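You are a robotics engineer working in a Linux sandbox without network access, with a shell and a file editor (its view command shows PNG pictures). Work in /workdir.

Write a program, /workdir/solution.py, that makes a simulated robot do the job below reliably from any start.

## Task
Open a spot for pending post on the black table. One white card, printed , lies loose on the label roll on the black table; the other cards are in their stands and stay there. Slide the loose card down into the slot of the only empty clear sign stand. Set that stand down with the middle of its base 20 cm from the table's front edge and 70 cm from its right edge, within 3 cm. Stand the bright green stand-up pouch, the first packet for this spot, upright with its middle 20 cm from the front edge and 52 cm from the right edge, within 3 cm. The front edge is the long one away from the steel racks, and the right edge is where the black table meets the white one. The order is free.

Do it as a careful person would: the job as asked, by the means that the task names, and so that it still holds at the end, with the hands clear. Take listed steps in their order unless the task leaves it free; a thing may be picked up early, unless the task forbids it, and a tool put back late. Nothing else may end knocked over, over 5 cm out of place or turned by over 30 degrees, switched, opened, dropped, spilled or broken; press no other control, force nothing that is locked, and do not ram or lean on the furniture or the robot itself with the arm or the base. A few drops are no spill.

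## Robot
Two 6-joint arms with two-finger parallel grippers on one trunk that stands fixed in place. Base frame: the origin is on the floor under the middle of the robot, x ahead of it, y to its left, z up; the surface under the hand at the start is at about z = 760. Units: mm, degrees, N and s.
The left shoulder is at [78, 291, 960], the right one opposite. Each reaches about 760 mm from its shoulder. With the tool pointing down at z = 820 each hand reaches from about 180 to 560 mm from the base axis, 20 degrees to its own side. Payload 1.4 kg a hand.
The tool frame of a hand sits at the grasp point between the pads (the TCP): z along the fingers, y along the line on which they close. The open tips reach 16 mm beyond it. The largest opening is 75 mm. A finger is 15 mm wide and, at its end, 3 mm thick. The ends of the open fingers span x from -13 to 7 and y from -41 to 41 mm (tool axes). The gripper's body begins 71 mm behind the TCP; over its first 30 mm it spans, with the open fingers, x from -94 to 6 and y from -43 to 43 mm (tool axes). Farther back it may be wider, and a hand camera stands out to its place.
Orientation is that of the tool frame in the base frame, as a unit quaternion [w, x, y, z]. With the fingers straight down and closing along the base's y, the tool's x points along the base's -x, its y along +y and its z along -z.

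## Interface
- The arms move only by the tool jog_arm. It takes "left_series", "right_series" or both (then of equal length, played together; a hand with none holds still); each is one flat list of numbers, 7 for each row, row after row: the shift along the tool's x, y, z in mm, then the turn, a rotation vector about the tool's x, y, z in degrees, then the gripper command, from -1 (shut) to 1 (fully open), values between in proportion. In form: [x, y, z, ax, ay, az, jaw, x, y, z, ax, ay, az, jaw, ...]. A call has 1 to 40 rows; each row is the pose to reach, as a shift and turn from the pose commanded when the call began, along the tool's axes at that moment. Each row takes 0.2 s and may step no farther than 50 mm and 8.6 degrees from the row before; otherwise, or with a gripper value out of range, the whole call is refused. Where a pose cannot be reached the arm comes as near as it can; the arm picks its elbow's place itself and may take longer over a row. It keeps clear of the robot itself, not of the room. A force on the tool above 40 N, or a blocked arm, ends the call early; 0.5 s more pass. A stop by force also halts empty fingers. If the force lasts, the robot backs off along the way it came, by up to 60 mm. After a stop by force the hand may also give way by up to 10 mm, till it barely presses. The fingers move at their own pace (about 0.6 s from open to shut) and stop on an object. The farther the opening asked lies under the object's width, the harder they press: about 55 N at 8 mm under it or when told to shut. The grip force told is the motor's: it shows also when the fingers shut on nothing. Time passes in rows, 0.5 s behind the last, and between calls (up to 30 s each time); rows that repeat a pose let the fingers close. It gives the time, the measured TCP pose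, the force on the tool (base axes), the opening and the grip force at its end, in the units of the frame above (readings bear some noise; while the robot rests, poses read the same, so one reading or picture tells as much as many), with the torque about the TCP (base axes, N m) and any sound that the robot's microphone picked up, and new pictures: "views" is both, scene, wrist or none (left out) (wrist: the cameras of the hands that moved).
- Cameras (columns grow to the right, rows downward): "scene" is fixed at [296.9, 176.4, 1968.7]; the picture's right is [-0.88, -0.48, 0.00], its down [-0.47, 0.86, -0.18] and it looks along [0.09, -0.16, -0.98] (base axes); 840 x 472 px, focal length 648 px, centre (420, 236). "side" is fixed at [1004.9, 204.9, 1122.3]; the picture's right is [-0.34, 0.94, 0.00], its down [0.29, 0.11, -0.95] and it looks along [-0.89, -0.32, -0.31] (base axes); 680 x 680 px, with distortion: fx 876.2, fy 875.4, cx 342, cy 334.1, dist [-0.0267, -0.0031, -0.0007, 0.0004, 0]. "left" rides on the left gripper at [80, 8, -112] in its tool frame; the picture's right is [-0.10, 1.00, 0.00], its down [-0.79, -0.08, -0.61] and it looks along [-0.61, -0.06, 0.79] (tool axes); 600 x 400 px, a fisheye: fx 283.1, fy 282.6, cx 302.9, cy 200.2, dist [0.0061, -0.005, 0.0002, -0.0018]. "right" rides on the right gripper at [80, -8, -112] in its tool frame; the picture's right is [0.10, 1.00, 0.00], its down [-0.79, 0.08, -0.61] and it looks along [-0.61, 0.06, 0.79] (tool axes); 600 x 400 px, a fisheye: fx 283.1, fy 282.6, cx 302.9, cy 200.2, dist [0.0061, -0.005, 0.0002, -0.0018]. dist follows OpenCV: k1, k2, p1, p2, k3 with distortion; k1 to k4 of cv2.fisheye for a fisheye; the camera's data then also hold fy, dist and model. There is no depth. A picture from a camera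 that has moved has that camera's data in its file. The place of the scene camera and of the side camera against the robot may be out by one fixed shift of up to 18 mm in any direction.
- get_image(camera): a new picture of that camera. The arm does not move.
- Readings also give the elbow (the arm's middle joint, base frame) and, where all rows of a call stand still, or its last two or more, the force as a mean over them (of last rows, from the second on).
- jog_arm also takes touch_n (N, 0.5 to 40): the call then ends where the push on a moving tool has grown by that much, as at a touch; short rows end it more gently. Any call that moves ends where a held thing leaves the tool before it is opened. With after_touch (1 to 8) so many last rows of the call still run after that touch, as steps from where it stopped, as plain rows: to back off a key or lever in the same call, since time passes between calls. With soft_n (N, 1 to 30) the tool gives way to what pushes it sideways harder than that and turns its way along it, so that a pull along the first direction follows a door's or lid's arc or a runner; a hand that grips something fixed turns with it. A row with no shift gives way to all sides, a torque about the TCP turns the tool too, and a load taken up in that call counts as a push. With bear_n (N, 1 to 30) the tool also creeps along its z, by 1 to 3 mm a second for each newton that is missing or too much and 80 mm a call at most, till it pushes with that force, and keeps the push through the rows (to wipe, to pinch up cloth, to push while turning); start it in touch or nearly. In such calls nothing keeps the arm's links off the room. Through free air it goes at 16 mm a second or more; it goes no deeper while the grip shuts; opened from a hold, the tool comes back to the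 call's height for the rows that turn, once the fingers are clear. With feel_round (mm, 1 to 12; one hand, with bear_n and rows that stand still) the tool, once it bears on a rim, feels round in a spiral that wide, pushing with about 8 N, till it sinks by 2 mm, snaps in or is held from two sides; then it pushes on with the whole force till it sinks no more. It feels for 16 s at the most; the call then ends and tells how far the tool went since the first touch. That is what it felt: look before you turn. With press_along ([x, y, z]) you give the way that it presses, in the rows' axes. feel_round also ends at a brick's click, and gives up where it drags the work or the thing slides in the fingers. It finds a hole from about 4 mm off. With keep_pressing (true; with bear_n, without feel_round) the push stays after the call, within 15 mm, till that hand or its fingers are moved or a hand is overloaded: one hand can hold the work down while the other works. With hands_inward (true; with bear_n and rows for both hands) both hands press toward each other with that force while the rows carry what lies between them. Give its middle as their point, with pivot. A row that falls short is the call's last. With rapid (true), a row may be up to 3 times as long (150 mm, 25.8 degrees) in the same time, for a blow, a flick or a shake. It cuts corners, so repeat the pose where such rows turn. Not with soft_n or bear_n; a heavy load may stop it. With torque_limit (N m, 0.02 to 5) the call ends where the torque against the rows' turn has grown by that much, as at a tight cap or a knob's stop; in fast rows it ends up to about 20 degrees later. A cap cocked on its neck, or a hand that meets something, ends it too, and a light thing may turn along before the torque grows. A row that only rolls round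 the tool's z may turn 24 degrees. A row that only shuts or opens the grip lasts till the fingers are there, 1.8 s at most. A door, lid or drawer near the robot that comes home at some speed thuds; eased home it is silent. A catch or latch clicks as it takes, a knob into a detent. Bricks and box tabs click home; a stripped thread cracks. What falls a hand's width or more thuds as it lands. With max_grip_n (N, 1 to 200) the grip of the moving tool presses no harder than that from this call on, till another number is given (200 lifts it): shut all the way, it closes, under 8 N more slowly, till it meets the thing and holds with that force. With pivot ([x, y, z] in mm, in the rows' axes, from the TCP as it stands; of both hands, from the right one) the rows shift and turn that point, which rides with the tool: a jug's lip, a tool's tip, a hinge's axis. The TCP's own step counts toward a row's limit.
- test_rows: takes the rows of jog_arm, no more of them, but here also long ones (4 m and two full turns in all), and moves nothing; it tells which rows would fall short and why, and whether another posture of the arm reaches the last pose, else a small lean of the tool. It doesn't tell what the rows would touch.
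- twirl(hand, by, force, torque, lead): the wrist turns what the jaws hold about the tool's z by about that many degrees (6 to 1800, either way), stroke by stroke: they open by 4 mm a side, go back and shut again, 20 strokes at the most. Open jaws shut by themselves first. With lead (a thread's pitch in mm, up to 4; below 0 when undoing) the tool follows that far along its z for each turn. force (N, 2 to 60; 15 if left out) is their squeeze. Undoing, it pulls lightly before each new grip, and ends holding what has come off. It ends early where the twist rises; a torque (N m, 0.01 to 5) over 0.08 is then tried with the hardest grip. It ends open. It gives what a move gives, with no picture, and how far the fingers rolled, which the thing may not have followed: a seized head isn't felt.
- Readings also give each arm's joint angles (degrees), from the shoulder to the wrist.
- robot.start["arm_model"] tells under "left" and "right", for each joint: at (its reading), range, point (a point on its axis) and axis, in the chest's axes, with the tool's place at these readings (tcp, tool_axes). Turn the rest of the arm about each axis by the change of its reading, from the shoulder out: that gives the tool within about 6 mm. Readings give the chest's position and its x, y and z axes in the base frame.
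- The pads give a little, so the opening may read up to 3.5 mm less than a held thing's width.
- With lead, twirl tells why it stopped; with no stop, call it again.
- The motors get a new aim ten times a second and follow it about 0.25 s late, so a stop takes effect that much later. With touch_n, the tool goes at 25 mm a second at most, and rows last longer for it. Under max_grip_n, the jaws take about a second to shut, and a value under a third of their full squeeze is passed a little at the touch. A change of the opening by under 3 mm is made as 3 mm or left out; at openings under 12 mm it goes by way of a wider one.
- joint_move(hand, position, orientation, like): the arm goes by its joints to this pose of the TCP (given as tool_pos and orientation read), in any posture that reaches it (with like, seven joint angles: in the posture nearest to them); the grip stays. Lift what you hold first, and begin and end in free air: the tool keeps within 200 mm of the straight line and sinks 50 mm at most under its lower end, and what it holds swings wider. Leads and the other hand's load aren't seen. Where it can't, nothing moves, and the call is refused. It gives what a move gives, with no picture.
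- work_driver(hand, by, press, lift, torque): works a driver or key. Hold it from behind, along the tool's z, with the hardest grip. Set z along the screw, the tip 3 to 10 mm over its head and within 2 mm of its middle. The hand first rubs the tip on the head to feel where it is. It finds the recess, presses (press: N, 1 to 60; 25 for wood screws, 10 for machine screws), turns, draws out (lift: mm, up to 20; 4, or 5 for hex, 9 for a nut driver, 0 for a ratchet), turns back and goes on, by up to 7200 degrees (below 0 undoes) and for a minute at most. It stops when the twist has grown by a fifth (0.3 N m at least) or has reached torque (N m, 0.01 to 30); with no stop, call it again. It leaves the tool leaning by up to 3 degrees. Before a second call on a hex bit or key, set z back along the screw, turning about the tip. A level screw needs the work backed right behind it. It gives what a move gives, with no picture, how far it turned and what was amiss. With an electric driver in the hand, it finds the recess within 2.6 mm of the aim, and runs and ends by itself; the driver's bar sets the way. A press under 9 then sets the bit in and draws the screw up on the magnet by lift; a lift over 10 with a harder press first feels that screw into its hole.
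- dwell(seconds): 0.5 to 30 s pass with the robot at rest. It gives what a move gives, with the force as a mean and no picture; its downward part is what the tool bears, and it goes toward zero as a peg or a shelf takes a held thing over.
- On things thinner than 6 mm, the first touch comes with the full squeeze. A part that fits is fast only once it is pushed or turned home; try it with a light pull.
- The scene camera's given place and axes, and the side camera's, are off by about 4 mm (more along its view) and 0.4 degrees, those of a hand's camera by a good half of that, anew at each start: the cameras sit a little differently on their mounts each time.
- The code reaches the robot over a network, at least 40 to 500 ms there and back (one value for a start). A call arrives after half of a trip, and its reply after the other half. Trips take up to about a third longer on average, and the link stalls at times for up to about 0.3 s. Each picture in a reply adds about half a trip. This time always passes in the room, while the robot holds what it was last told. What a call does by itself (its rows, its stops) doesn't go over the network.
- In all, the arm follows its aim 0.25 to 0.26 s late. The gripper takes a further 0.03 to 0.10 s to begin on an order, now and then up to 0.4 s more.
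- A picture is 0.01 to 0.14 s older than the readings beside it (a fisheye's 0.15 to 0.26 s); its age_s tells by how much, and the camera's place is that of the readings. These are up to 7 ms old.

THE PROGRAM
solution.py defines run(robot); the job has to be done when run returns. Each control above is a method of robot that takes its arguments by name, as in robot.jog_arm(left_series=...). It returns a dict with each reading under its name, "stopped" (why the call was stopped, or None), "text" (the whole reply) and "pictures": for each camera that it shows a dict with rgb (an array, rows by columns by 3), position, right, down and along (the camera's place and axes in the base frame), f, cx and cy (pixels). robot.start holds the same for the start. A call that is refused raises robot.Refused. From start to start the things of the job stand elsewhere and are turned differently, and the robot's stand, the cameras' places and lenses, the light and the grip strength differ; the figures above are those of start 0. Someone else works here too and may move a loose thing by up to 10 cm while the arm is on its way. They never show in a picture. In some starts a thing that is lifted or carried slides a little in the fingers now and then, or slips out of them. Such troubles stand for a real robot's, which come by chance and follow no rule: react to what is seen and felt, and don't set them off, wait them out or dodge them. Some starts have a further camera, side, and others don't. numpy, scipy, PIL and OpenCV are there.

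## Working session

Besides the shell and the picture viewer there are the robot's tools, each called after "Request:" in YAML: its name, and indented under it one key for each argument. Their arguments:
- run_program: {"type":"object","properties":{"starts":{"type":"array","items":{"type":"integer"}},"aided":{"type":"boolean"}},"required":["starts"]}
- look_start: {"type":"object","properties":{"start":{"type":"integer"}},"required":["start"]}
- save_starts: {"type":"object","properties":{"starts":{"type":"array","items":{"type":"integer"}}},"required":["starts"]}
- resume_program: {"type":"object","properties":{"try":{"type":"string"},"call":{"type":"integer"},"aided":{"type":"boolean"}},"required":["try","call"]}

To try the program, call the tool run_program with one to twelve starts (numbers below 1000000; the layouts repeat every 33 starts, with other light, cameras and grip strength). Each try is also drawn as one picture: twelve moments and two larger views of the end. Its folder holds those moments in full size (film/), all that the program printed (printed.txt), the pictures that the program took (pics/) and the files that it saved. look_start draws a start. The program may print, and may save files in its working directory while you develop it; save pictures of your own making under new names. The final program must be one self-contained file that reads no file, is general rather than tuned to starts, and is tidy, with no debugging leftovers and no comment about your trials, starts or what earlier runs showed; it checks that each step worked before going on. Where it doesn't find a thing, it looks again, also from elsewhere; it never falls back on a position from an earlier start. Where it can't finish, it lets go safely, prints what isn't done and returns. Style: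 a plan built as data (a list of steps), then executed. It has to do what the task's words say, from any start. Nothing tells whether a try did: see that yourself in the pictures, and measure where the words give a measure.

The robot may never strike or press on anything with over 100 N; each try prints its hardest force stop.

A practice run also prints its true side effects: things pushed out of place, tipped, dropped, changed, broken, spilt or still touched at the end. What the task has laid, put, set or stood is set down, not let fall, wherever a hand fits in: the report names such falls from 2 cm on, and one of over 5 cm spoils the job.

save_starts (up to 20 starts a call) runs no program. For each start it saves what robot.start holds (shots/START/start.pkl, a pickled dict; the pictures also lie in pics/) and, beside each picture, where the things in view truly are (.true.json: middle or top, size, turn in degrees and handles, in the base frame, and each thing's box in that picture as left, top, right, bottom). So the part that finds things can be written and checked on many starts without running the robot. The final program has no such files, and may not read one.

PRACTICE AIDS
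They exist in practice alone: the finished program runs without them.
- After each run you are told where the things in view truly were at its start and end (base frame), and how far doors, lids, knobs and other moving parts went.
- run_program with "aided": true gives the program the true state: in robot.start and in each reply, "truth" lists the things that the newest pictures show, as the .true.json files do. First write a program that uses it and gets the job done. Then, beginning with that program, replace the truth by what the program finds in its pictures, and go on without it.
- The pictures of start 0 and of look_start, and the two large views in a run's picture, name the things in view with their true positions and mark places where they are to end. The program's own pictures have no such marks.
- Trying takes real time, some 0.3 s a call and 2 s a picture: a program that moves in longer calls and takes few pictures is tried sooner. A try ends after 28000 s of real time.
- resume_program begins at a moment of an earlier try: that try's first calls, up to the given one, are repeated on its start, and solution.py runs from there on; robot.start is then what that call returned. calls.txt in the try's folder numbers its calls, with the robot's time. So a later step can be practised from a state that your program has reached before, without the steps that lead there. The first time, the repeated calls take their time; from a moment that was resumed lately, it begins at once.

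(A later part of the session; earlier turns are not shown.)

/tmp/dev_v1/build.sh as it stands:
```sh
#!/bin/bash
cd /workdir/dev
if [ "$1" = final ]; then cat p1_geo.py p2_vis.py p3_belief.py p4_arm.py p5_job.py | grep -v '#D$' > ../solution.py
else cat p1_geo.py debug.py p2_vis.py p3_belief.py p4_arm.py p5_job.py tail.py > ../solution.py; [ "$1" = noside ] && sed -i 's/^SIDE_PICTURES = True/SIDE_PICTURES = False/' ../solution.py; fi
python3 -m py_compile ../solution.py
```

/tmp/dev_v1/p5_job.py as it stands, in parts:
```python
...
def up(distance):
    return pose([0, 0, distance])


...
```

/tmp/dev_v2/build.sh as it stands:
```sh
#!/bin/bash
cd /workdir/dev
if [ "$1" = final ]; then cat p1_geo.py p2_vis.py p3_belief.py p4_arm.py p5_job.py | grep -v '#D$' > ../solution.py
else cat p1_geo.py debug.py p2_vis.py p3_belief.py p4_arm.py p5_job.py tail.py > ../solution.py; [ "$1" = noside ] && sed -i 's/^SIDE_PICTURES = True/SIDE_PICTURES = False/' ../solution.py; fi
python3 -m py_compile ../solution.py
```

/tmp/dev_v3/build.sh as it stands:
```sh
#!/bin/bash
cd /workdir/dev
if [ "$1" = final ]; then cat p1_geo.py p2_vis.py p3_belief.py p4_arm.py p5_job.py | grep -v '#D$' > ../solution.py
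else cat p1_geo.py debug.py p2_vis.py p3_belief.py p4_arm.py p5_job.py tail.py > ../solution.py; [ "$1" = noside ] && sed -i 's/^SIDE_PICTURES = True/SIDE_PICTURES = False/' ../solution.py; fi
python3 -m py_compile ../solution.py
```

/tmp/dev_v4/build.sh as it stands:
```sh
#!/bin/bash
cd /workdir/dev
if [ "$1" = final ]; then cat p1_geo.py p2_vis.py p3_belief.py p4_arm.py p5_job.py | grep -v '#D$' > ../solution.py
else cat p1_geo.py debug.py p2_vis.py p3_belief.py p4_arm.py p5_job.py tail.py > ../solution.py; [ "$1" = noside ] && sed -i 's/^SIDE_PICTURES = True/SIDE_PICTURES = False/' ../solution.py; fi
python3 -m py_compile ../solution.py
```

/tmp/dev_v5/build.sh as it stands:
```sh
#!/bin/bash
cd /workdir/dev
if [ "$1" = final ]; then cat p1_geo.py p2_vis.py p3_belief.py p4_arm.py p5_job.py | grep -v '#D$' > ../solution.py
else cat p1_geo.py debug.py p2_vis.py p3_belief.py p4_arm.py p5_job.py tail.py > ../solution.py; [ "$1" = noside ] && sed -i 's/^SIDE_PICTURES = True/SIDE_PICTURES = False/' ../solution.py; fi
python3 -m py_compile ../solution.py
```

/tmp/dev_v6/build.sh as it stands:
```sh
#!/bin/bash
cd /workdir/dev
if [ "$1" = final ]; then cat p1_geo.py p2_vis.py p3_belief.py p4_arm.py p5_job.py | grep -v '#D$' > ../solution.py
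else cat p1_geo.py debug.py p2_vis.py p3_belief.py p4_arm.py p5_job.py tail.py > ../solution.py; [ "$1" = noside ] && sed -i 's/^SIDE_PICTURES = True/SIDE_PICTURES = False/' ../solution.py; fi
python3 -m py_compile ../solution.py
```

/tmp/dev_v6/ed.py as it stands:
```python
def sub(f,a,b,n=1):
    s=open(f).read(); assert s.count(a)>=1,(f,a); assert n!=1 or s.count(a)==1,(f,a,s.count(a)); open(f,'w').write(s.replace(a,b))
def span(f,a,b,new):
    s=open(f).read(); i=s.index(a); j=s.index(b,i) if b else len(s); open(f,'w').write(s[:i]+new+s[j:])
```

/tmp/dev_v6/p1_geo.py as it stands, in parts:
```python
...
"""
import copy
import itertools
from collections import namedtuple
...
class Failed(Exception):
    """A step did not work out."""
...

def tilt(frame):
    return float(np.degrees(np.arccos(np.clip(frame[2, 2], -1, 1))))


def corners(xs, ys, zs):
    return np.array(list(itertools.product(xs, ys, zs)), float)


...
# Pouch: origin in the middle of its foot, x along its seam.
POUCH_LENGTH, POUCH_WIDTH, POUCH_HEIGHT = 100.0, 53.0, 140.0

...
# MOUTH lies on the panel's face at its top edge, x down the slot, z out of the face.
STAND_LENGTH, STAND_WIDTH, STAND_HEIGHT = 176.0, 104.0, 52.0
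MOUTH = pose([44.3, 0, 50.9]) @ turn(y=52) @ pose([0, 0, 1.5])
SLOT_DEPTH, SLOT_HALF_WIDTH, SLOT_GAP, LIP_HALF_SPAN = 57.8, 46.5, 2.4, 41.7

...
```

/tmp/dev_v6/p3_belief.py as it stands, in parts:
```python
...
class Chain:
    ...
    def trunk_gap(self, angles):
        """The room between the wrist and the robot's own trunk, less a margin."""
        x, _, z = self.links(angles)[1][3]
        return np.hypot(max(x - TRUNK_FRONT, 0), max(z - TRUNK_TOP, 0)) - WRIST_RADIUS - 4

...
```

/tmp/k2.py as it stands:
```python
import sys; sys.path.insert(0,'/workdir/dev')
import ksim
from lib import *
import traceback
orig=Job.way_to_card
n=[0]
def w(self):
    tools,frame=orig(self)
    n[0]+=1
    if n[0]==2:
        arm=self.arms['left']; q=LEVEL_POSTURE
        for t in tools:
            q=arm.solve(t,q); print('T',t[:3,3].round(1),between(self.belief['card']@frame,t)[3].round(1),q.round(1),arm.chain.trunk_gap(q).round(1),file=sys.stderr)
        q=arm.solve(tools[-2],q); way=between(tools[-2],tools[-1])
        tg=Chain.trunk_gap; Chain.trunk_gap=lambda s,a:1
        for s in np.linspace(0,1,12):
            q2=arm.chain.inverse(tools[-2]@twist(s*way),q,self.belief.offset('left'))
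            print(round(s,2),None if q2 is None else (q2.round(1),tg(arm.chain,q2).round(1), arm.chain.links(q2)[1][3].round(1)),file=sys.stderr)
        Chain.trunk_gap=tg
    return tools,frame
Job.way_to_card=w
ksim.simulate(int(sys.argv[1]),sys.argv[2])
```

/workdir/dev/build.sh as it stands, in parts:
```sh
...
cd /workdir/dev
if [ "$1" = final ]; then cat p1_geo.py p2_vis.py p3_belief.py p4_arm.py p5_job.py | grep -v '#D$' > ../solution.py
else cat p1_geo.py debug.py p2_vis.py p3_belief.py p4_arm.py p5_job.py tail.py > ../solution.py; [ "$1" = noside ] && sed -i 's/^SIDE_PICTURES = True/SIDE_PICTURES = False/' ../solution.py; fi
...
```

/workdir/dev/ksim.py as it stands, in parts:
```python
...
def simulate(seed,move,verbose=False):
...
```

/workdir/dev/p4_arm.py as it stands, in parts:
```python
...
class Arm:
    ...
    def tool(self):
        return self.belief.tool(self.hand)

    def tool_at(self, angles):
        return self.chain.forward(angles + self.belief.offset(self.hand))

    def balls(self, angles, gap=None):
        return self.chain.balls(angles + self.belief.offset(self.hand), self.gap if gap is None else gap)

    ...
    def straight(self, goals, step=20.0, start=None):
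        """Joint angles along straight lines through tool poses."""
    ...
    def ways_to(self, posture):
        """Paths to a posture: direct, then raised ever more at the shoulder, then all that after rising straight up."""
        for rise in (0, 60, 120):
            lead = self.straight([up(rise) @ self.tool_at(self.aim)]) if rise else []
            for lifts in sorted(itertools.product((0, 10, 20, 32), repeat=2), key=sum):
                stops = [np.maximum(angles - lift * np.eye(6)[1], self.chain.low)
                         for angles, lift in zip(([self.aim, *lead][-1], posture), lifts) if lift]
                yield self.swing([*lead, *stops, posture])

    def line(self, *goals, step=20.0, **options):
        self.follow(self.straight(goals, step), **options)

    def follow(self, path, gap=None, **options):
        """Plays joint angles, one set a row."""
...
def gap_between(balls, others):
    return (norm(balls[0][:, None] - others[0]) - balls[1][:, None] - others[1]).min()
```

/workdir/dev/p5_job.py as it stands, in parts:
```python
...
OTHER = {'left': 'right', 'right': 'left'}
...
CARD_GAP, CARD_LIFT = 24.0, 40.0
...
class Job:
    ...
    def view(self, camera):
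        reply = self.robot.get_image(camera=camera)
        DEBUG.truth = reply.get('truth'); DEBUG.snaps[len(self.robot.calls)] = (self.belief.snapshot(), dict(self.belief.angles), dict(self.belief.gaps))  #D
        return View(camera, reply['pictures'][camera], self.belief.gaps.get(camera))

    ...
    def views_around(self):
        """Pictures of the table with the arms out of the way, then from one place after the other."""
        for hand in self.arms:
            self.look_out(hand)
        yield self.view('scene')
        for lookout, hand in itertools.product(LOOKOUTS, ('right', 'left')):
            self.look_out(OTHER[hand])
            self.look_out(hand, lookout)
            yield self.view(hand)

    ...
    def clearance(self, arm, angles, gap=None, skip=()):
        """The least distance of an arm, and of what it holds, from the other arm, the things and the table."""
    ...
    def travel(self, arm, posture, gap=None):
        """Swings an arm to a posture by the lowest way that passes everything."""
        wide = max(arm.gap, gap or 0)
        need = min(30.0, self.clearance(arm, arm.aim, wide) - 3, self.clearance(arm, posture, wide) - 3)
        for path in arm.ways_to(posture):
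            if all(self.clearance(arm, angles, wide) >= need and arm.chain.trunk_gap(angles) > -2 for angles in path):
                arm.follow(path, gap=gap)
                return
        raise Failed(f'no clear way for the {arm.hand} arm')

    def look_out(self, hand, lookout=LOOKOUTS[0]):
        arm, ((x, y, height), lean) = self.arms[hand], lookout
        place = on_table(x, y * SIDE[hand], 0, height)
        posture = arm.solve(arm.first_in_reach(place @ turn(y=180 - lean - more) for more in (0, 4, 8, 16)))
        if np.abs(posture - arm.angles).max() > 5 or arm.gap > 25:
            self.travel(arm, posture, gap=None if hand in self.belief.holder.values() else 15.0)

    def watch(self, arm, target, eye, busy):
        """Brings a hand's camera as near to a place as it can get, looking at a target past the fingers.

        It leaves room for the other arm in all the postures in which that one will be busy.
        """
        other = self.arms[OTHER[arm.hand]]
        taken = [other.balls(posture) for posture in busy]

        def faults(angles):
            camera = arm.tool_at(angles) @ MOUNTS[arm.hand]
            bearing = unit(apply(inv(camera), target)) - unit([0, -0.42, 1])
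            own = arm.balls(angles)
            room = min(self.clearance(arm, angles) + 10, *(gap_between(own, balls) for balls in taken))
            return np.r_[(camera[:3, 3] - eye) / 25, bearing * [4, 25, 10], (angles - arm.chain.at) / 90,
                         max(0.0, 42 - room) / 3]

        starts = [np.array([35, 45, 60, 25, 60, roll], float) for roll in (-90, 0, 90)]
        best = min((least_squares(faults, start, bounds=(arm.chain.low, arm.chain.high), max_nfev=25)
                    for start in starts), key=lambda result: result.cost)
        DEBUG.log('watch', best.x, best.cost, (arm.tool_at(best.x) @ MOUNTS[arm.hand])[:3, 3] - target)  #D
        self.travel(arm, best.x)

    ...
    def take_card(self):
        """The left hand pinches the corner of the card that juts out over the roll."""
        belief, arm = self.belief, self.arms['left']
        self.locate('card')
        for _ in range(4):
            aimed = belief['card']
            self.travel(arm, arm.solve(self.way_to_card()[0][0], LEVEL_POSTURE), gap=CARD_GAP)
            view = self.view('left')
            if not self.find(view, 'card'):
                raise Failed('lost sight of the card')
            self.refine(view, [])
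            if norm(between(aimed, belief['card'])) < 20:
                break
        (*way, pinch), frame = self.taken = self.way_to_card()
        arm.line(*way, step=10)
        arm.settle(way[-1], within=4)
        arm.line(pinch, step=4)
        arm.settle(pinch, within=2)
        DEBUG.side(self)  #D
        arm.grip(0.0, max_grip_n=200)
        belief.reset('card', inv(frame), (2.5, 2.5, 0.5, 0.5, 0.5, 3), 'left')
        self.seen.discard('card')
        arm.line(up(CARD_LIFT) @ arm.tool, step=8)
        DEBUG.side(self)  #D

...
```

```bash
cd /workdir/dev && python3 - <<'EOF'
from ed import *
sub('p5_job.py',"        arm.line(up(CARD_LIFT) @ arm.tool, step=8)\n","        arm.line(up(CARD_LIFT) @ pinch, step=8)\n")
EOF
python3 /tmp/k2.py 150 stand 2>&1 | grep -v '^[01]\.'; python3 /tmp/k2.py 513 noise 2>&1 | grep -v '^[01]\.'
(timeout 560 python3 ksim.py 0 32 > /tmp/ks_a.txt 2>&1 &) ; timeout 560 python3 ksim.py 600 665 noise > /tmp/ks_b.txt 2>&1; cut -c1-300 /tmp/ks_a.txt /tmp/ks_b.txt
```

```text
T [408.  -56.3 922.5] 0.0 [ 65.6  52.2 100.4 -60.6 164.9 -92.8] 37.9
T [399.  -22.3 858.6] 4.0 [ 64.8  54.1 108.8 -55.6 163.6 -78.1] 8.6
T [401.  -22.  829.2] 6.0 [ 64.5  57.4 106.7 -50.3 162.7 -71.7] 5.1
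T [421.6 -18.3 827.5] 0.0 [ 62.   66.5 102.2 -76.7 161.3 -92.8] 18.4
T [408.1 -59.5 922.5] 0.0 [ 65.9  54.7  99.  -65.6 167.  -89.8] 28.3
T [399.1 -25.6 859.2] 6.0 [ 65.   54.1 107.4 -50.9 165.  -68.2] 11.5
T [401.2 -25.2 829.7] 8.0 [ 64.7  57.6 105.2 -46.4 163.8 -62.6] 6.9
T [421.7 -21.6 827.5] 0.0 [ 62.3  68.9 100.9 -81.6 163.4 -89.8] 16.6
```

```bash
cd /workdir/dev && cat p2_vis.py
```

```text
# ---------------------------------------------------------------- pictures

def sample(image, pixels):
    """Bilinear values of an image at any array of pixels; zero outside."""
    flat = pixels.reshape(-1, 2).astype(np.float32)
    grid = np.pad(flat, ((0, -len(flat) % 1000), (0, 0))).reshape(-1, 1000, 2)
    values = cv2.remap(image, grid, None, cv2.INTER_LINEAR)
    return values.reshape(-1)[:len(flat)].reshape(pixels.shape[:-1])


def blur(image, sigma):
    return cv2.GaussianBlur(image, (0, 0), sigma)


def morph(image, operation, size):
    return cv2.morphologyEx(image, operation, cv2.getStructuringElement(cv2.MORPH_ELLIPSE, (size, size)))


def ramp(values, low, high):
    return np.clip((values - low) / (high - low), 0, 1)


class View:
    """One picture with its lens and the channels in which the things stand out."""

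    def __init__(self, camera, data, gap=None):
        self.camera = camera
        self.focal = np.array([data['f'], data.get('fy', data['f'])])
        self.centre = np.array([data['cx'], data['cy']])
        self.model, self.dist = data.get('model'), data.get('dist')
        self.rgb, self.index = data['rgb'], max(DEBUG.snaps, default=0)  #D
        red, green, blue = np.asarray(data['rgb'], np.float32).transpose(2, 0, 1)
        self.grey = (red + green + blue) / 3 + 20
        self.light = np.log(self.grey)
        self.white = np.minimum(np.minimum(red, green), blue) + 20
        self.blue = blur((blue - red) / self.grey, 0.8)
        self.green = blur((green - np.maximum(red, blue)) / (green + 20), 0.7) * ramp(green, 25, 45)
        self.lines = ramp(morph(blur(self.light, 0.9), cv2.MORPH_TOPHAT, 5 if gap is None else 11), 0.03, 0.12)
        self.clear = self._clear_of_gripper(gap)

    def project(self, points):
        """Pixels of points given in the camera's frame."""
        if self.model == 'fisheye':
            radius = np.hypot(points[..., 0], points[..., 1]) + 1e-9
            angle = np.arctan2(radius, points[..., 2])
            flat = points[..., :2] * (angle * self._stretch(np.minimum(angle, 1.5)) / radius)[..., None]
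        else:
            flat = points[..., :2] / np.maximum(points[..., 2:], 1)
            flat = flat * self._stretch(np.minimum(norm(flat), 1.2))[..., None]
        return flat * self.focal + self.centre

    def rays(self, pixels):
        """Directions of pixels in the camera's frame."""
        flat = (np.asarray(pixels, float) - self.centre) / self.focal
        seen = radius = norm(flat)
        for _ in range(5):
            radius = seen / self._stretch(radius)
        angle = radius if self.model == 'fisheye' else np.arctan(radius)
        return np.concatenate([unit(flat) * np.sin(angle)[..., None], np.cos(angle)[..., None]], -1)

    def _stretch(self, radius):
        if self.dist is None:
            return np.ones_like(radius)
        terms = self.dist if self.model == 'fisheye' else [self.dist[i] for i in (0, 1, 4)]
        return np.polyval([*terms[::-1], 1], radius * radius)

    def _clear_of_gripper(self, gap):
        """A mask of the pixels that show the room, not the camera's own hand or the picture's rim."""
        mask = np.zeros(self.grey.shape, np.uint8)
        mask[1:-1, 1:-1] = 1
        if gap is not None:
            rows, columns = np.indices(mask.shape)
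            mask[norm((np.dstack([columns, rows]) - self.centre) / self.focal) > 1.06] = 0
            finger = np.array([[3, 0, 16], [3, 3, 16], [-8, 0, 16], [6, 0, -68], [6, 22, -68], [6, 22, -40],
                               [-94, 0, -62], [-94, 22, -68]]) + [0, gap / 2, 0]
            for solid in (finger, finger * [1, -1, 1], corners((-94, 6), (-48, 48), (-105, -68))):
                self._blank(mask, apply(inv(MOUNTS[self.camera]), solid))
        return morph(mask, cv2.MORPH_ERODE, 11).astype(np.float32)

    def _blank(self, mask, solid):
        chords = np.linspace(solid[:, None], solid[None], 6).reshape(-1, 3)
        chords = chords[chords[:, 2] > 1]
        if len(chords):
            cv2.fillConvexPoly(mask, cv2.convexHull(self.project(chords).round().astype(np.int32)), 0)

    def without(self, solids):
        """The same picture, less what convex solids cover. They are given as points in the camera's frame."""
        mask = np.ones_like(self.clear)
        for solid in solids:
            self._blank(mask, solid)
        view = copy.copy(self)
        view.clear = self.clear * morph(mask, cv2.MORPH_ERODE, 5)
        return view


def at_height(view, camera, pixels, height):
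    """The points at a height over the table that the given pixels show."""
    rays = view.rays(pixels) @ camera[:3, :3].T
    return camera[:3, 3] + rays * ((TABLE_Z + height - camera[2, 3]) / np.minimum(rays[..., 2:], -1e-3))


def from_above(view, camera, channel, xs, ys):
    """A channel redrawn as a map of the table's plane; rows follow xs and columns ys."""
    grid = corners(xs, ys, [TABLE_Z]).reshape(len(xs), len(ys), 3)
    return sample(channel, view.project(apply(inv(camera), grid)))


def blobs(view, camera, mask, height, least, most):
    """Middles of the patches in a mask that are within reach and whose area in mm2 lies in a range."""
    _, _, stats, middles = cv2.connectedComponentsWithStats(morph(mask.astype(np.uint8), cv2.MORPH_OPEN, 3))
    places = at_height(view, camera, middles[1:], height)
    areas = stats[1:, cv2.CC_STAT_AREA] * (norm(places - camera[:3, 3]) / view.focal[0]) ** 2
    return places[(areas > least) & (areas < most) & (norm(places[:, :2]) < REACH)]


# ---------------------------------------------------------------- what the things look like

class Shape:
    """The outline of a thing. Its edges run so that the thing lies on the side their normals point to."""
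    spacing = 5.0   # mm between samples of an edge
    noise = 0.8     # px of error in one sample
    rough = 0.0     # mm by which the real edge may stray from the model
    swell = 0.4     # px by which blur may move all edges outward
    enough = 0.55   # share of the outline that has to be found
    doubt = (0.2, 0.2, 0.2, 0.15, 0.15, 0.15)  # by how much a whole fit may be off

    @property
    def opaque(self):
        """The convex parts that hide what lies behind them."""
        return [self.solid]

    def edges(self, eye):
        """Pairs of end points, as seen from a point in the thing's frame: the hull of a convex solid."""
        ahead = unit(self.solid.mean(0) - eye)
        across = unit(np.cross(ahead, [0.21, 0.37, 0.9]))
        rays = self.solid - eye
        flat = np.column_stack([rays @ across, rays @ np.cross(ahead, across)]) / np.maximum(rays @ ahead, 1)[:, None]
        ring = self.solid[cv2.convexHull((1000 * flat).astype(np.float32), returnPoints=False)[:, 0]]
        return list(zip(ring, np.roll(ring, -1, 0)))

    def outline(self, relative):
        """Sample points of the outline and their directions."""
        points, directions = [], []
        for start, end in np.array(self.edges(inv(relative)[:3, 3]), float):
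            count = int(norm(end - start) / self.spacing)
            points.append(np.linspace(start, end, count + 2)[1:-1])
            directions.append(np.tile(unit(end - start), (count, 1)))
        return np.vstack(points), np.vstack(directions)

    def channels(self, view, points):
        """(picture that is higher inside the thing, least step across the edge, samples it serves)."""
        raise NotImplementedError

    def evidence(self, view, points, pixels, normals, scale):
        """How much each pixel looks like lying within some pixels of the outline, from 0 to 1."""
        votes = np.zeros(pixels.shape[:-1])
        for image, least, which in self.channels(view, points):
            image, spot, step = blur(image, 0.5 * scale), pixels[..., which, :], 1.5 * scale * normals[which]
            seen = sample(view.clear, spot + step) * sample(view.clear, spot - step)
            votes[..., which] = seen * ramp(sample(image, spot + step) - sample(image, spot - step), 0, 3 * least)
        return votes

    def measure(self, view, points, pixels, normals, reach, px_per_mm):
        """For each sample, how far along its normal the edge lies; NaN where there is none."""
        shifts = np.full(len(points), np.nan)
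        for image, least, which in self.channels(view, points):
            if not which.any():
                continue
            offsets, values = profiles(image, pixels[which], normals[which], reach + 2)
            rise = values[:, 16:] - values[:, :-16]
            steep = (values[:, 11:-5] - values[:, 5:-11]) * (1 - 0.4 * (offsets[8:-8] / reach) ** 2)
            shifts[which] = [
                offsets[at] + crossing(self.linear(row[at:at + 17])) if gain[at] > least else np.nan
                for row, gain, at in zip(values, rise, steep.argmax(1))]
        return shifts

    @staticmethod
    def linear(values):
        """Undoes the channel's scale, so that an edge lies half way up its step."""
        return values

    def plausible(self, view, relative):
        return True


def profiles(image, pixels, normals, reach):
    """Values across edges in quarter pixels, averaged a little along them."""
    offsets = np.arange(-4 * reach, 4 * reach + 1) / 4
    across = pixels[:, None] + offsets[:, None] * normals[:, None]
    along = normals[:, None, ::-1] * [1, -1]
    return offsets, np.mean([sample(image, across + step * along) for step in (-1.5, -0.5, 0.5, 1.5)], 0)


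def crossing(values):
    """Where a profile passes half way from its first value to its last, in pixels."""
    share = (values - values[0]) / (values[-1] - values[0])
    after = int(np.argmax(share > 0.5))
    return (after - (share[after] - 0.5) / (share[after] - share[after - 1])) / 4


class Stand(Shape):
    """Clear acrylic shows only by its bright rims: three of the base and the top of the panel."""
    swell = 0.01
    opaque = [apply(MOUTH, corners((2.6, SLOT_DEPTH), (side * LIP_HALF_SPAN, side * STAND_WIDTH / 2), (0, 4.2)))
              for side in (1, -1)]

    def __init__(self, empty):
        self.empty = empty

    def edges(self, eye):
        back, side = 1.2 - STAND_LENGTH / 2, STAND_WIDTH / 2 - 1.2
        return [((back, side, 1.5), (70, side, 1.5)), ((back, -side, 1.5), (70, -side, 1.5)),
                ((back, -side, 1.5), (back, side, 1.5)), apply(MOUTH, [(0, -46, -1.5), (0, 46, -1.5)])]

    def evidence(self, view, points, pixels, normals, scale):
        lines = view.lines * view.clear
        return sample(blur(morph(lines, cv2.MORPH_DILATE, 2 * int(scale / 1.5) + 1), 0.7 * scale), pixels)

    def measure(self, view, points, pixels, normals, reach, px_per_mm):
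        offsets, values = profiles(view.grey, pixels, normals, reach + 8)
        middle = np.arange(32, len(offsets) - 32)
        shifts = np.full(len(points), np.nan)
        for index, (row, flank) in enumerate(zip(values, np.minimum(6 * px_per_mm + 6, 30).astype(int))):
            ratio = row[middle] / np.maximum(np.maximum(row[middle - flank], row[middle + flank]), 1)
            peak = middle[ratio.argmax()]
            if ratio.max() > 1.07:
                steps = np.arange(flank + 1)
                shifts[index] = offsets[peak] + (crossing(row[peak + steps]) - crossing(row[peak - steps])) / 2
        return shifts

    def plausible(self, view, relative):
        """Its base is bare, unlike a clear rack, and an empty panel is not much lighter than the table."""
        base = apply(relative, corners([*range(-76, 0, 2), *range(105, 135, 2)], range(-40, 41, 2), [0]))
        if sample(view.lines, view.project(base)).mean() > 0.12:
            return False
        panel = apply(relative @ MOUTH, corners(range(5, 55, 7), range(-35, 36, 10), [0]))
        around = apply(relative, corners(range(-80, 100, 20), (-70, 70), [0]))
        panel, around = (np.median(sample(view.white, view.project(points))) for points in (panel, around))
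        return not self.empty or panel < 1.5 * around + 5

    def seeds(self, view, camera):
        """The best matches of the base's three rims in a map of the table."""
        xs, ys = np.arange(60, 820, 2.0), np.arange(-600, 600, 2.0)
        lines = blur(from_above(view, camera, view.lines * view.clear, xs, ys), 1.0)
        matches = []
        for yaw in range(-90, 91, 4):
            stencil = np.zeros((121, 121), np.float32)
            for edge in self.edges(None)[:3]:
                ends = (apply(turn(z=yaw), edge)[:, 1::-1] / 2 + 60).round().astype(int)
                cv2.line(stencil, tuple(map(int, ends[0])), tuple(map(int, ends[1])), 1.0)
            match = cv2.filter2D(lines, -1, blur(stencil, 1.2) - blur(stencil, 5))
            for _ in range(3):
                _, score, _, (column, row) = cv2.minMaxLoc(match)
                matches.append((score, xs[row], ys[column], yaw))
                cv2.circle(match, (column, row), 40, 0.0, -1)
        best = []
        for _, x, y, yaw in sorted(matches, reverse=True):
            if np.hypot(x, y) < REACH and all(np.hypot(x - other[0], y - other[1]) > 40 for other in best):
                best.append((x, y, yaw))
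        return [(on_table(*match), (5, 5, 0, 0, 0, 3)) for match in best[:5]]


class Card(Shape):
    solid = corners(*[(-size / 2, size / 2) for size in (CARD_HEIGHT, CARD_WIDTH, CARD_THICKNESS)])
    spacing = 3.0
    linear = staticmethod(np.exp)

    def channels(self, view, points):
        return [(np.log(view.white), 0.2, np.ones(len(points), bool))]

    def plausible(self, view, relative):
        """It lies over the dark table, not on a coloured parcel, and its margins are blank."""
        margins = view.project(apply(relative, corners((-28, -22, 22, 28), range(-42, 43, 6), [0])))
        around = view.project(apply(relative, 1.25 * self.outline(relative)[0]))
        paper = sample(view.white, margins)
        return (np.mean(paper > 0.8 * np.percentile(paper, 80)) > 0.75
                and np.mean(np.abs(sample(view.blue, around) - 0.1) < 0.35) > 0.7)

    def seeds(self, view, camera):
        white = morph(view.white, cv2.MORPH_CLOSE, 5)
        places = []
        for level in (0.85, 0.7, 0.55):
            for place in blobs(view, camera, white > level * np.percentile(white, 99.7), ROLL_HEIGHT, 3000, 11000):
                if all(norm(place - other) > 20 for other in places):
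                    places.append(place)
        return [(on_table(x, y, yaw, ROLL_HEIGHT + CARD_THICKNESS / 2), (7, 7, 0, 0, 0, 12))
                for x, y, _ in places for yaw in range(-72, 73, 36)]


class Roll(Shape):
    solid = np.vstack([apply(turn(z=angle), corners([ROLL_RADIUS], [0], (0, ROLL_HEIGHT)))
                       for angle in range(0, 360, 15)])
    spacing = 4.0
    rough = 0.7
    enough = 0.45
    doubt = (0.8, 0.8, 0.8, 0.5, 0.5, 0.5)
    linear = staticmethod(np.exp)

    def channels(self, view, points):
        return [(np.log(view.white), 0.2, np.ones(len(points), bool))]


class Pouch(Shape):
    solid = np.vstack([corners((-49, 49), (-25, 25), [0]), corners((-49, 49), (-2, 2), [POUCH_HEIGHT])])
    rough = 4.0
    doubt = (3, 2, 3, 2, 2, 2)

    def channels(self, view, points):
        return [(ramp(view.green, 0.08, 0.22), 0.3, np.ones(len(points), bool))]

    def seeds(self, view, camera):
        return [(on_table(x, y, yaw), (10, 10, 0, 0, 0, 10))
                for x, y, _ in blobs(view, camera, view.green > 0.18, POUCH_HEIGHT * 0.4, 2500, 22000)
                for yaw in range(-90, 90, 30)]


class Table(Shape):
    """The black table: origin at its front right corner, where the white table begins; y along the front."""
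    spacing = 10.0
    rough = 3.0
    swell = 0.01
    enough = 0.35
    doubt = (3, 3, 3, 0.3, 0.3, 0.3)

    def edges(self, eye):
        rim = -TABLE_THICKNESS if eye[0] < 0 else 0
        return [((0, 0, rim), (0, 900, rim)), ((0, -TABLE_GAP, 0), (220, -TABLE_GAP, 0)),
                ((0, -260, 0), (0, -TABLE_GAP, 0))]

    def channels(self, view, points):
        black = points[:, 1] > 0
        return [(view.blue, 0.04, black), (np.log(view.white), 0.35, ~black)]

    def plausible(self, view, relative):
        """All along the joint, and well to the right of it, the white top is lighter than the black one."""
        tops = [view.project(apply(relative, corners(range(15, 110, 10), ys, [0])))
                for ys in (range(-200, -20, 15), [-20], [12], range(20, 300, 20))]
        white, near_white, *blacks = (sample(view.white, top)[sample(view.clear, top) > 0.99] for top in tops)
        if min(map(len, (white, near_white, *blacks))) < 4:
            return False
        level = 1.3 * max(map(np.median, blacks))
        return np.mean(white > level) > 0.6 and np.mean(near_white > level) > 0.8

    def seeds(self, view, camera):
        """Corners of white surfaces that open to the right and away from the robot."""
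        xs, ys = np.arange(60, 620, 4.0), np.arange(-900, -100, 4.0)
        white, seen = (cv2.blur(from_above(view, camera, channel, xs, ys), (11, 11))
                       for channel in (np.log(view.white) * view.clear, view.clear))
        mean = np.where(seen > 0.7, white / np.maximum(seen, 0.7), np.nan)
        inside, left, front = (np.roll(mean, step, (0, 1)) for step in ((-6, 6), (-6, -6), (6, 6)))
        match = np.nan_to_num(np.minimum(inside - left, inside - front))
        found = []
        for _ in range(3):
            column, row = cv2.minMaxLoc(match)[3]
            cv2.circle(match, (column, row), 15, 0.0, -1)
            found.append((on_table(xs[row], ys[column] + TABLE_GAP, 0), (8, 8, 0, 0, 0, 6)))
        return found


SHAPES = {'table': Table(), 'stand': Stand(empty=True), 'card': Card(), 'roll': Roll(), 'pouch': Pouch()}

Fit = namedtuple('Fit', 'shift cov score surprise')


def trace(view, relative, points, directions):
    """Pixels of outline samples, their normals, and which of them are in clear view."""
    inside = apply(relative, points)
    pixels = view.project(inside)
    along = unit(view.project(apply(relative, points + directions)) - pixels)
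    return pixels, along[:, ::-1] * [-1, 1], (sample(view.clear, pixels) > 0.99) & (inside[:, 2] > 20)


def spread_in_pixels(view, relative, points, root):
    """How far outline samples move in the picture for each column of a covariance's root."""
    here = view.project(apply(relative, points))
    moved = [view.project(apply(relative @ twist(0.1 * column), points)) for column in root.T]
    return np.stack([10 * (there - here) for there in moved], -1)


def search_outline(view, shape, relative, root):
    """Coarse to fine random search for the outline; returns the best twist in units of the root."""
    points, directions = shape.outline(relative)
    stride = len(points) // 70 + 1
    points, directions = points[::stride], directions[::stride]
    _, normals, seen = trace(view, relative, points, directions)
    if seen.sum() < 4:
        return np.zeros(6)
    motion = spread_in_pixels(view, relative, points[seen], root).reshape(-1, 6)
    gains, modes = np.linalg.eigh(motion.T @ motion / seen.sum())
    gains = np.sqrt(np.maximum(gains, 1e-9))
    random = np.random.default_rng(0)
    tries = np.vstack([np.zeros(6), 1.2 * random.normal(size=(int(np.clip(150 * gains.max(), 300, 3000)), 6))])
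    for scale in [s for s in (6, 4, 2.5) if s < gains.max()] + [1.5, 1]:
        twists = tries @ root.T
        turned = Rotation.from_rotvec(twists[:, 3:], degrees=True).as_matrix()
        pixels = view.project(apply(relative, points @ turned.transpose(0, 2, 1) + twists[:, None, :3]))
        scores = shape.evidence(view, points, pixels, normals, scale).mean(1) - 0.003 * (tries ** 2).sum(1)
        best = tries[np.argsort(-scores)[:20]]
        steps = random.normal(size=(400, 6)) * np.minimum(0.7 * scale / gains, 0.5) @ modes.T
        tries = np.vstack([best, np.repeat(best, 20, 0) + steps])
    return best[0]


def fit_outline(view, shape, relative, cov):
    """Fits a shape to a picture, given its expected pose in the camera and the covariance of that pose."""
    root = np.linalg.cholesky(cov)
    state = np.r_[search_outline(view, shape, relative, root), 0]
    for reach in (5, 3, 2, 2):
        placed = relative @ twist(root @ state[:6])
        points, directions = shape.outline(placed)
        pixels, normals, seen = trace(view, placed, points, directions)
        if seen.sum() < 8:
            return Fit(np.zeros(6), cov, 0.0, 0.0)
        points, pixels, normals = points[seen], pixels[seen], normals[seen]
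        px_per_mm = view.focal[0] / norm(apply(placed, points))
        noise = np.hypot(shape.noise, shape.rough * px_per_mm)
        shifts = shape.measure(view, points, pixels, normals, reach + int(np.median(noise)), px_per_mm)
        found = np.isfinite(shifts)
        motion = np.einsum('ni,nik->nk', normals, spread_in_pixels(view, placed, points, root))
        slope = np.column_stack([motion, np.full(len(points), -shape.swell)])[found] / noise[found, None]
        target = shifts[found] / noise[found] + slope[:, :6] @ state[:6]
        for width in (reach / 2, 0.7, 0.7, 0.7):
            weights = 1 / (1 + ((target - slope @ state) / width) ** 2) ** 2
            information = np.eye(7) + slope.T @ (weights[:, None] * slope)
            state = np.linalg.solve(information, slope.T @ (weights * target))
    score = (np.abs(target - slope @ state) < 0.9).sum() / max(seen.sum(), 0.4 * len(seen))
    view.last = (pixels, normals, shifts, found, np.abs(target - slope @ state) < 0.9, state)  #D
    return Fit(root @ state[:6], root @ np.linalg.inv(information)[:6, :6] @ root.T, score, norm(state))


def lip_cover(view, card, depth):
    """By how many mm the stand's dark lips hide each side of a card that is this deep in the slot."""
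    def rows(xs, ys):
        return sample(view.white, view.project(apply(card, corners(xs, ys, [0])))).reshape(len(xs), len(ys))

    rim = CARD_HEIGHT / 2 - depth
    paper = np.percentile(rows(range(-30, 31, 2), range(-36, 37, 2)), 75)
    covers = []
    for side in (1, -1):
        outside, inside = (
            np.percentile(ramp(rows(xs, side * np.arange(36, 49, 0.25)), 0.55 * paper, 0.85 * paper).sum(1) / 4, 75)
            for xs in (np.linspace(max(rim - 14, 2 - CARD_HEIGHT / 2), rim - 3, 12),
                       np.linspace(rim + 6, CARD_HEIGHT / 2 - 3, 30)))
        covers.append(outside - inside)
    return covers
```

```bash
cd /workdir/dev && pgrep -fa ksim; ./build.sh final && cd .. && python3 - <<'EOF'
import ast,re,collections
s=open('solution.py').read(); t=ast.parse(s)
words=collections.Counter(re.findall(r'[A-Za-z_]\w*',s))
defs=set()
for n in ast.walk(t):
    if isinstance(n,(ast.FunctionDef,ast.ClassDef)): defs.add(n.name)
    if isinstance(n,ast.Name) and isinstance(n.ctx,ast.Store): defs.add(n.id)
    if isinstance(n,ast.Attribute) and isinstance(n.ctx,ast.Store): defs.add(n.attr)
loads=collections.Counter()
for n in ast.walk(t):
    if isinstance(n,ast.Name) and isinstance(n.ctx,ast.Load): loads[n.id]+=1
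    if isinstance(n,ast.Attribute) and isinstance(n.ctx,ast.Load): loads[n.attr]+=1
print('unused',[d for d in defs if not loads[d]])
for f in ast.walk(t):
    if isinstance(f,ast.FunctionDef):
        st={n.id for n in ast.walk(f) if isinstance(n,ast.Name) and isinstance(n.ctx,ast.Store)}|{a.arg for a in f.args.args}
        ld={n.id for n in ast.walk(f) if isinstance(n,ast.Name) and isinstance(n.ctx,ast.Load)}
        u=st-ld-{'_','self'}
        if u: print(f.name,u)
L=s.split('\n'); print(len(L),[(i+1,len(l)) for i,l in enumerate(L) if len(l)>120])
for i,l in enumerate(L):
    if l.startswith('# ---'): print(i+1,repr(L[i-3][:20]),repr(L[i-2][:20]),repr(L[i-1][:20]),l[60:])
print([l for l in L if re.search('DEBUG|truth|trial|open\(',l)])
EOF
python3 -m pyflakes solution.py; python3 -m pycodestyle --max-line-length=120 solution.py | head
```

```text
unused ['tilt', 'run', 'STAND_HEIGHT', 'SLOT_HALF_WIDTH', 'SLOT_GAP', '__getitem__', 'POUCH_LENGTH', 'POUCH_WIDTH', '__init__', '__contains__', '_']
channels {'points', 'view'}
measure {'px_per_mm'}
plausible {'relative', 'view'}
edges {'eye'}
evidence {'points', 'normals'}
1596 []
20 '    """A step did no' '' '' ------ geometry
98 '    return pose([x, ' '' '' ------ the job and the sizes of its things
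124 '    for hand, side i' '' '' ------ pictures
238 '    return places[(a' '' '' ------ what the things look like
567 '                    ' '        covers.appen' '    return covers' ------ the arms' kinematics
629 '        return np.vs' '' '' ------ what the robot believes
814 '        self.cov = s' '' '' ------ moving an arm
977 '        self.belief.' '' '' ------ keeping clear of things
1011 '    return (norm(bal' '' '' ------ ways to hold the things
1053 "GRASPS = {'stand': s" '' '' ------ the job
[]<stdin>:23: SyntaxWarning: invalid escape sequence '\('
python3.13: No module named pyflakes
python3.13: No module named pycodestyle
```

```bash
cd /workdir/dev && grep -n "tilt\b\|STAND_HEIGHT\|SLOT_HALF_WIDTH\|SLOT_GAP\|POUCH_LENGTH\|POUCH_WIDTH" debug.py tail.py ksim.py lib.py ev.py rel.py miss.py p*.py | cut -c1-140; python3 - <<'EOF'
from ed import *
span('p1_geo.py','def tilt(frame):','def corners(','')
sub('p1_geo.py','POUCH_LENGTH, POUCH_WIDTH, POUCH_HEIGHT = 100.0, 53.0, 140.0','POUCH_HEIGHT = 140.0')
sub('p1_geo.py','STAND_LENGTH, STAND_WIDTH, STAND_HEIGHT = 176.0, 104.0, 52.0','STAND_LENGTH, STAND_WIDTH = 176.0, 104.0')
sub('p1_geo.py','SLOT_DEPTH, SLOT_HALF_WIDTH, SLOT_GAP, LIP_HALF_SPAN = 57.8, 46.5, 2.4, 41.7','SLOT_DEPTH, LIP_HALF_SPAN = 57.8, 41.7')
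sub('p2_vis.py','''        back, side = 1.2 - STAND_LENGTH / 2, STAND_WIDTH / 2 - 1.2
        return [((back, side, 1.5), (70, side, 1.5)), ((back, -side, 1.5), (70, -side, 1.5)),
                ((back, -side, 1.5), (back, side, 1.5)),''','''        rear, side = 1.2 - STAND_LENGTH / 2, STAND_WIDTH / 2 - 1.2
        return [((rear, side, 1.5), (70, side, 1.5)), ((rear, -side, 1.5), (70, -side, 1.5)),
                ((rear, -side, 1.5), (rear, side, 1.5)),''')
s=open('p2_vis.py').read().rstrip('\n')+'\n\n\n'; open('p2_vis.py','w').write(s)
EOF
./build.sh final; (timeout 560 python3 ksim.py 700 780 stand > /tmp/ks_a.txt 2>&1; echo end $? >> /tmp/ks_a.txt) & (timeout 560 python3 ksim.py 800 900 noise > /tmp/ks_b.txt 2>&1; echo end $? >> /tmp/ks_b.txt); wait; cut -c1-300 /tmp/ks_a.txt /tmp/ks_b.txt
```

```text
debug.py:28:    return (c[0]['centre'], c[0].get('yaw'), c[0].get('tilt')) if c else ''
lib.py:19:            if t.get('tilt')==0: T[t['name']]=np.array(t['centre'])
p1_geo.py:78:def tilt(frame):
p1_geo.py:109:POUCH_LENGTH, POUCH_WIDTH, POUCH_HEIGHT = 100.0, 53.0, 140.0
p1_geo.py:113:STAND_LENGTH, STAND_WIDTH, STAND_HEIGHT = 176.0, 104.0, 52.0
p1_geo.py:115:SLOT_DEPTH, SLOT_HALF_WIDTH, SLOT_GAP, LIP_HALF_SPAN = 57.8, 46.5, 2.4, 41.7
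end 0
861 [ 240. -540.] ['stand[-11.  -2.   3.]', 'pouch[ -8. -12.   3.]', 'card[0. 0. 0.]'] {} ['Trouble: no clear way for the left arm', 'Not done: set the stand down on its spot; stand the pouch on its spot; get the hands clear']  14s
end 0
```

```bash
cd /workdir/dev && cat > /tmp/k3.py <<'EOF'
import sys; sys.path.insert(0,'/workdir/dev')
import ksim
from lib import *
import traceback
orig=Job.travel
n=[0]
def w(self,arm,posture,gap=None):
    try: return orig(self,arm,posture,gap)
    except Failed:
        n[0]+=1
        if n[0]<=1:
            P=lambda *a:print(*a,file=sys.stderr)
            P([f.name for f in traceback.extract_stack()][2:])
            P('from',arm.aim.round(),arm.tool[:3,3].round(),'to',posture.round(),arm.tool_at(posture)[:3,3].round())
            o=self.arms[OTHER[arm.hand]]; P('other',o.aim.round(),o.tool[:3,3].round())
            wide=max(arm.gap,gap or 0)
            P('clear',self.clearance(arm,arm.aim,wide),self.clearance(arm,posture,wide))
            for k,path in enumerate(arm.ways_to(posture)):
                if k%5==0: P(k,[round(self.clearance(arm,a,wide)) for a in path][:14],[round(gap_between(arm.balls(a),o.balls(o.aim))-10) for a in path][:14],round(min(map(arm.chain.trunk_gap,path))))
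        raise
Job.travel=w
ksim.simulate(int(sys.argv[1]),sys.argv[2])
EOF
python3 /tmp/k3.py 861 noise
```

```text
861 [ 240. -540.] ['stand[-11.  -2.   3.]', 'pouch[ -8. -12.   3.]', 'card[0. 0. 0.]'] {} ['Trouble: no clear way for the left arm', 'Not done: set the stand down on its spot; stand the pouch on its spot; get the hands clear']  13s['run', 'attempt', 'clear_hands', 'recover', 'locate', 'views_around', 'look_out', 'w']
from [ 34.  17. 125.   9. 120. -57.] [426. 195. 865.] to [-37. -10. 101.  79.  84. -37.] [ 225.  440. 1030.]
other [ 39.  68.  22.  45.  70. -39.] [541. 148. 942.]
clear 41.461464822269036 255.95426966211573
0 [38, 18, 11, 21, 42, 69, 99, 119, 138, 160, 183, 205, 219, 231] [38, 18, 11, 21, 42, 69, 99, 119, 138, 160, 183, 205, 228, 249] 206
5 [36, 31, 29, 22, 19, 11, 18, 36, 56, 75, 96, 115, 135, 156] [36, 31, 29, 23, 19, 11, 18, 36, 56, 75, 96, 115, 135, 156] 204
10 [36, 31, 29, 22, 20, 23, 43, 64, 90, 119, 148, 176, 204, 230] [36, 31, 29, 23, 20, 23, 43, 64, 90, 119, 148, 176, 204, 230] 204
15 [36, 32, 29, 25, 21, 25, 37, 58, 82, 97, 117, 141, 166, 192] [36, 32, 30, 26, 21, 25, 37, 58, 82, 97, 117, 141, 167, 192] 202
20 [39, 28, 21, 27, 28, 19, 18, 33, 57, 79, 102, 127, 151, 175] [39, 28, 21, 27, 28, 20, 18, 33, 57, 79, 102, 127, 152, 175] 204
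25 [39, 28, 21, 26, 29, 28, 33, 49, 64, 84, 92, 101, 106, 106] [39, 28, 21, 26, 30, 28, 33, 49, 64, 84, 92, 101, 106, 106] 204
30 [39, 28, 21, 26, 29, 28, 33, 49, 64, 84, 98, 116, 128, 138] [39, 28, 21, 26, 30, 28, 33, 49, 64, 84, 98, 116, 128, 138] 204
35 [40, 31, 23, 18, 16, 15, 16, 15, 16, 36, 64, 88, 114, 140] [40, 31, 23, 18, 16, 15, 16, 16, 16, 36, 64, 88, 114, 140] 202
40 [40, 31, 23, 18, 16, 15, 16, 17, 20, 41, 69, 93, 120, 147] [40, 31, 23, 18, 16, 15, 16, 18, 21, 41, 69, 94, 120, 147] 202
45 [40, 31, 23, 18, 16, 15, 16, 25, 36, 50, 68, 93, 117, 135] [40, 31, 23, 18, 16, 15, 16, 26, 36, 50, 68, 93, 117, 135] 202
```

```bash
cd /workdir/dev && python3 - <<'EOF'
from ed import *
sub('p1_geo.py','import copy\n','import contextlib\nimport copy\n')
sub('p5_job.py','''        for hand in self.arms:
            self.look_out(hand)
        yield self.view('scene')''','''        self.stand_back()
        yield self.view('scene')''')
sub('p5_job.py','''    def watch(self, arm, target, eye, busy):''','''    def stand_back(self):
        """Takes both arms out of the scene camera's view; the left one may have to wait for the right one."""
        with contextlib.suppress(Failed):
            self.look_out('left')
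        for hand in ('right', 'left'):
            self.look_out(hand)

    def watch(self, arm, target, eye, busy):''')
span('p5_job.py','        need = min(30.0, self.clearance(arm, arm.aim, wide)',"        raise Failed(f'no clear way for the","""        at_ends = min(self.clearance(arm, angles, wide) for angles in (arm.aim, posture)) - 3
        for need in np.minimum((30, 15), at_ends):
            for path in arm.ways_to(posture):
                if all(self.clearance(arm, angles, wide) >= need and arm.chain.trunk_gap(angles) > -2
                       for angles in path):
                    arm.follow(path, gap=gap)
                    return
""")
sub('p4_arm.py','''            lead = self.straight([up(rise) @ self.tool_at(self.aim)]) if rise else []
''','''            try:
                lead = self.straight([up(rise) @ self.tool_at(self.aim)]) if rise else []
            except Failed:
                return
''')
EOF
./build.sh final; python3 /tmp/k3.py 861 noise; (timeout 540 python3 ksim.py 900 980 pouch > /tmp/ks_a.txt 2>&1; echo end $? >> /tmp/ks_a.txt) & (timeout 540 python3 ksim.py 1000 1100 noise > /tmp/ks_b.txt 2>&1; echo end $? >> /tmp/ks_b.txt); wait; cut -c1-300 /tmp/ks_a.txt /tmp/ks_b.txt
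```

```text
924 [ 290. -540.] ['moved pouch [-17.  51.] 6', 'stand[0. 0. 0.]', 'pouch[0. 0. 0.]'] {('place', 'l', 'pouch'): -6} ['Done.']  5s
927 [ 240. -540.] ['moved pouch [28. 36.] 1', 'stand[0. 0. 0.]', 'pouch[0. 0. 0.]'] {('place', 'l', 'pouch'): -11} ['Done.']  5s
end 0
end 0
```

```bash
cd /workdir/dev && ./build.sh final && rm -rf /tmp/dev_v7 && cp -r /workdir/dev /tmp/dev_v7 && grep -c DEBUG ../solution.py
```

```text
0
```

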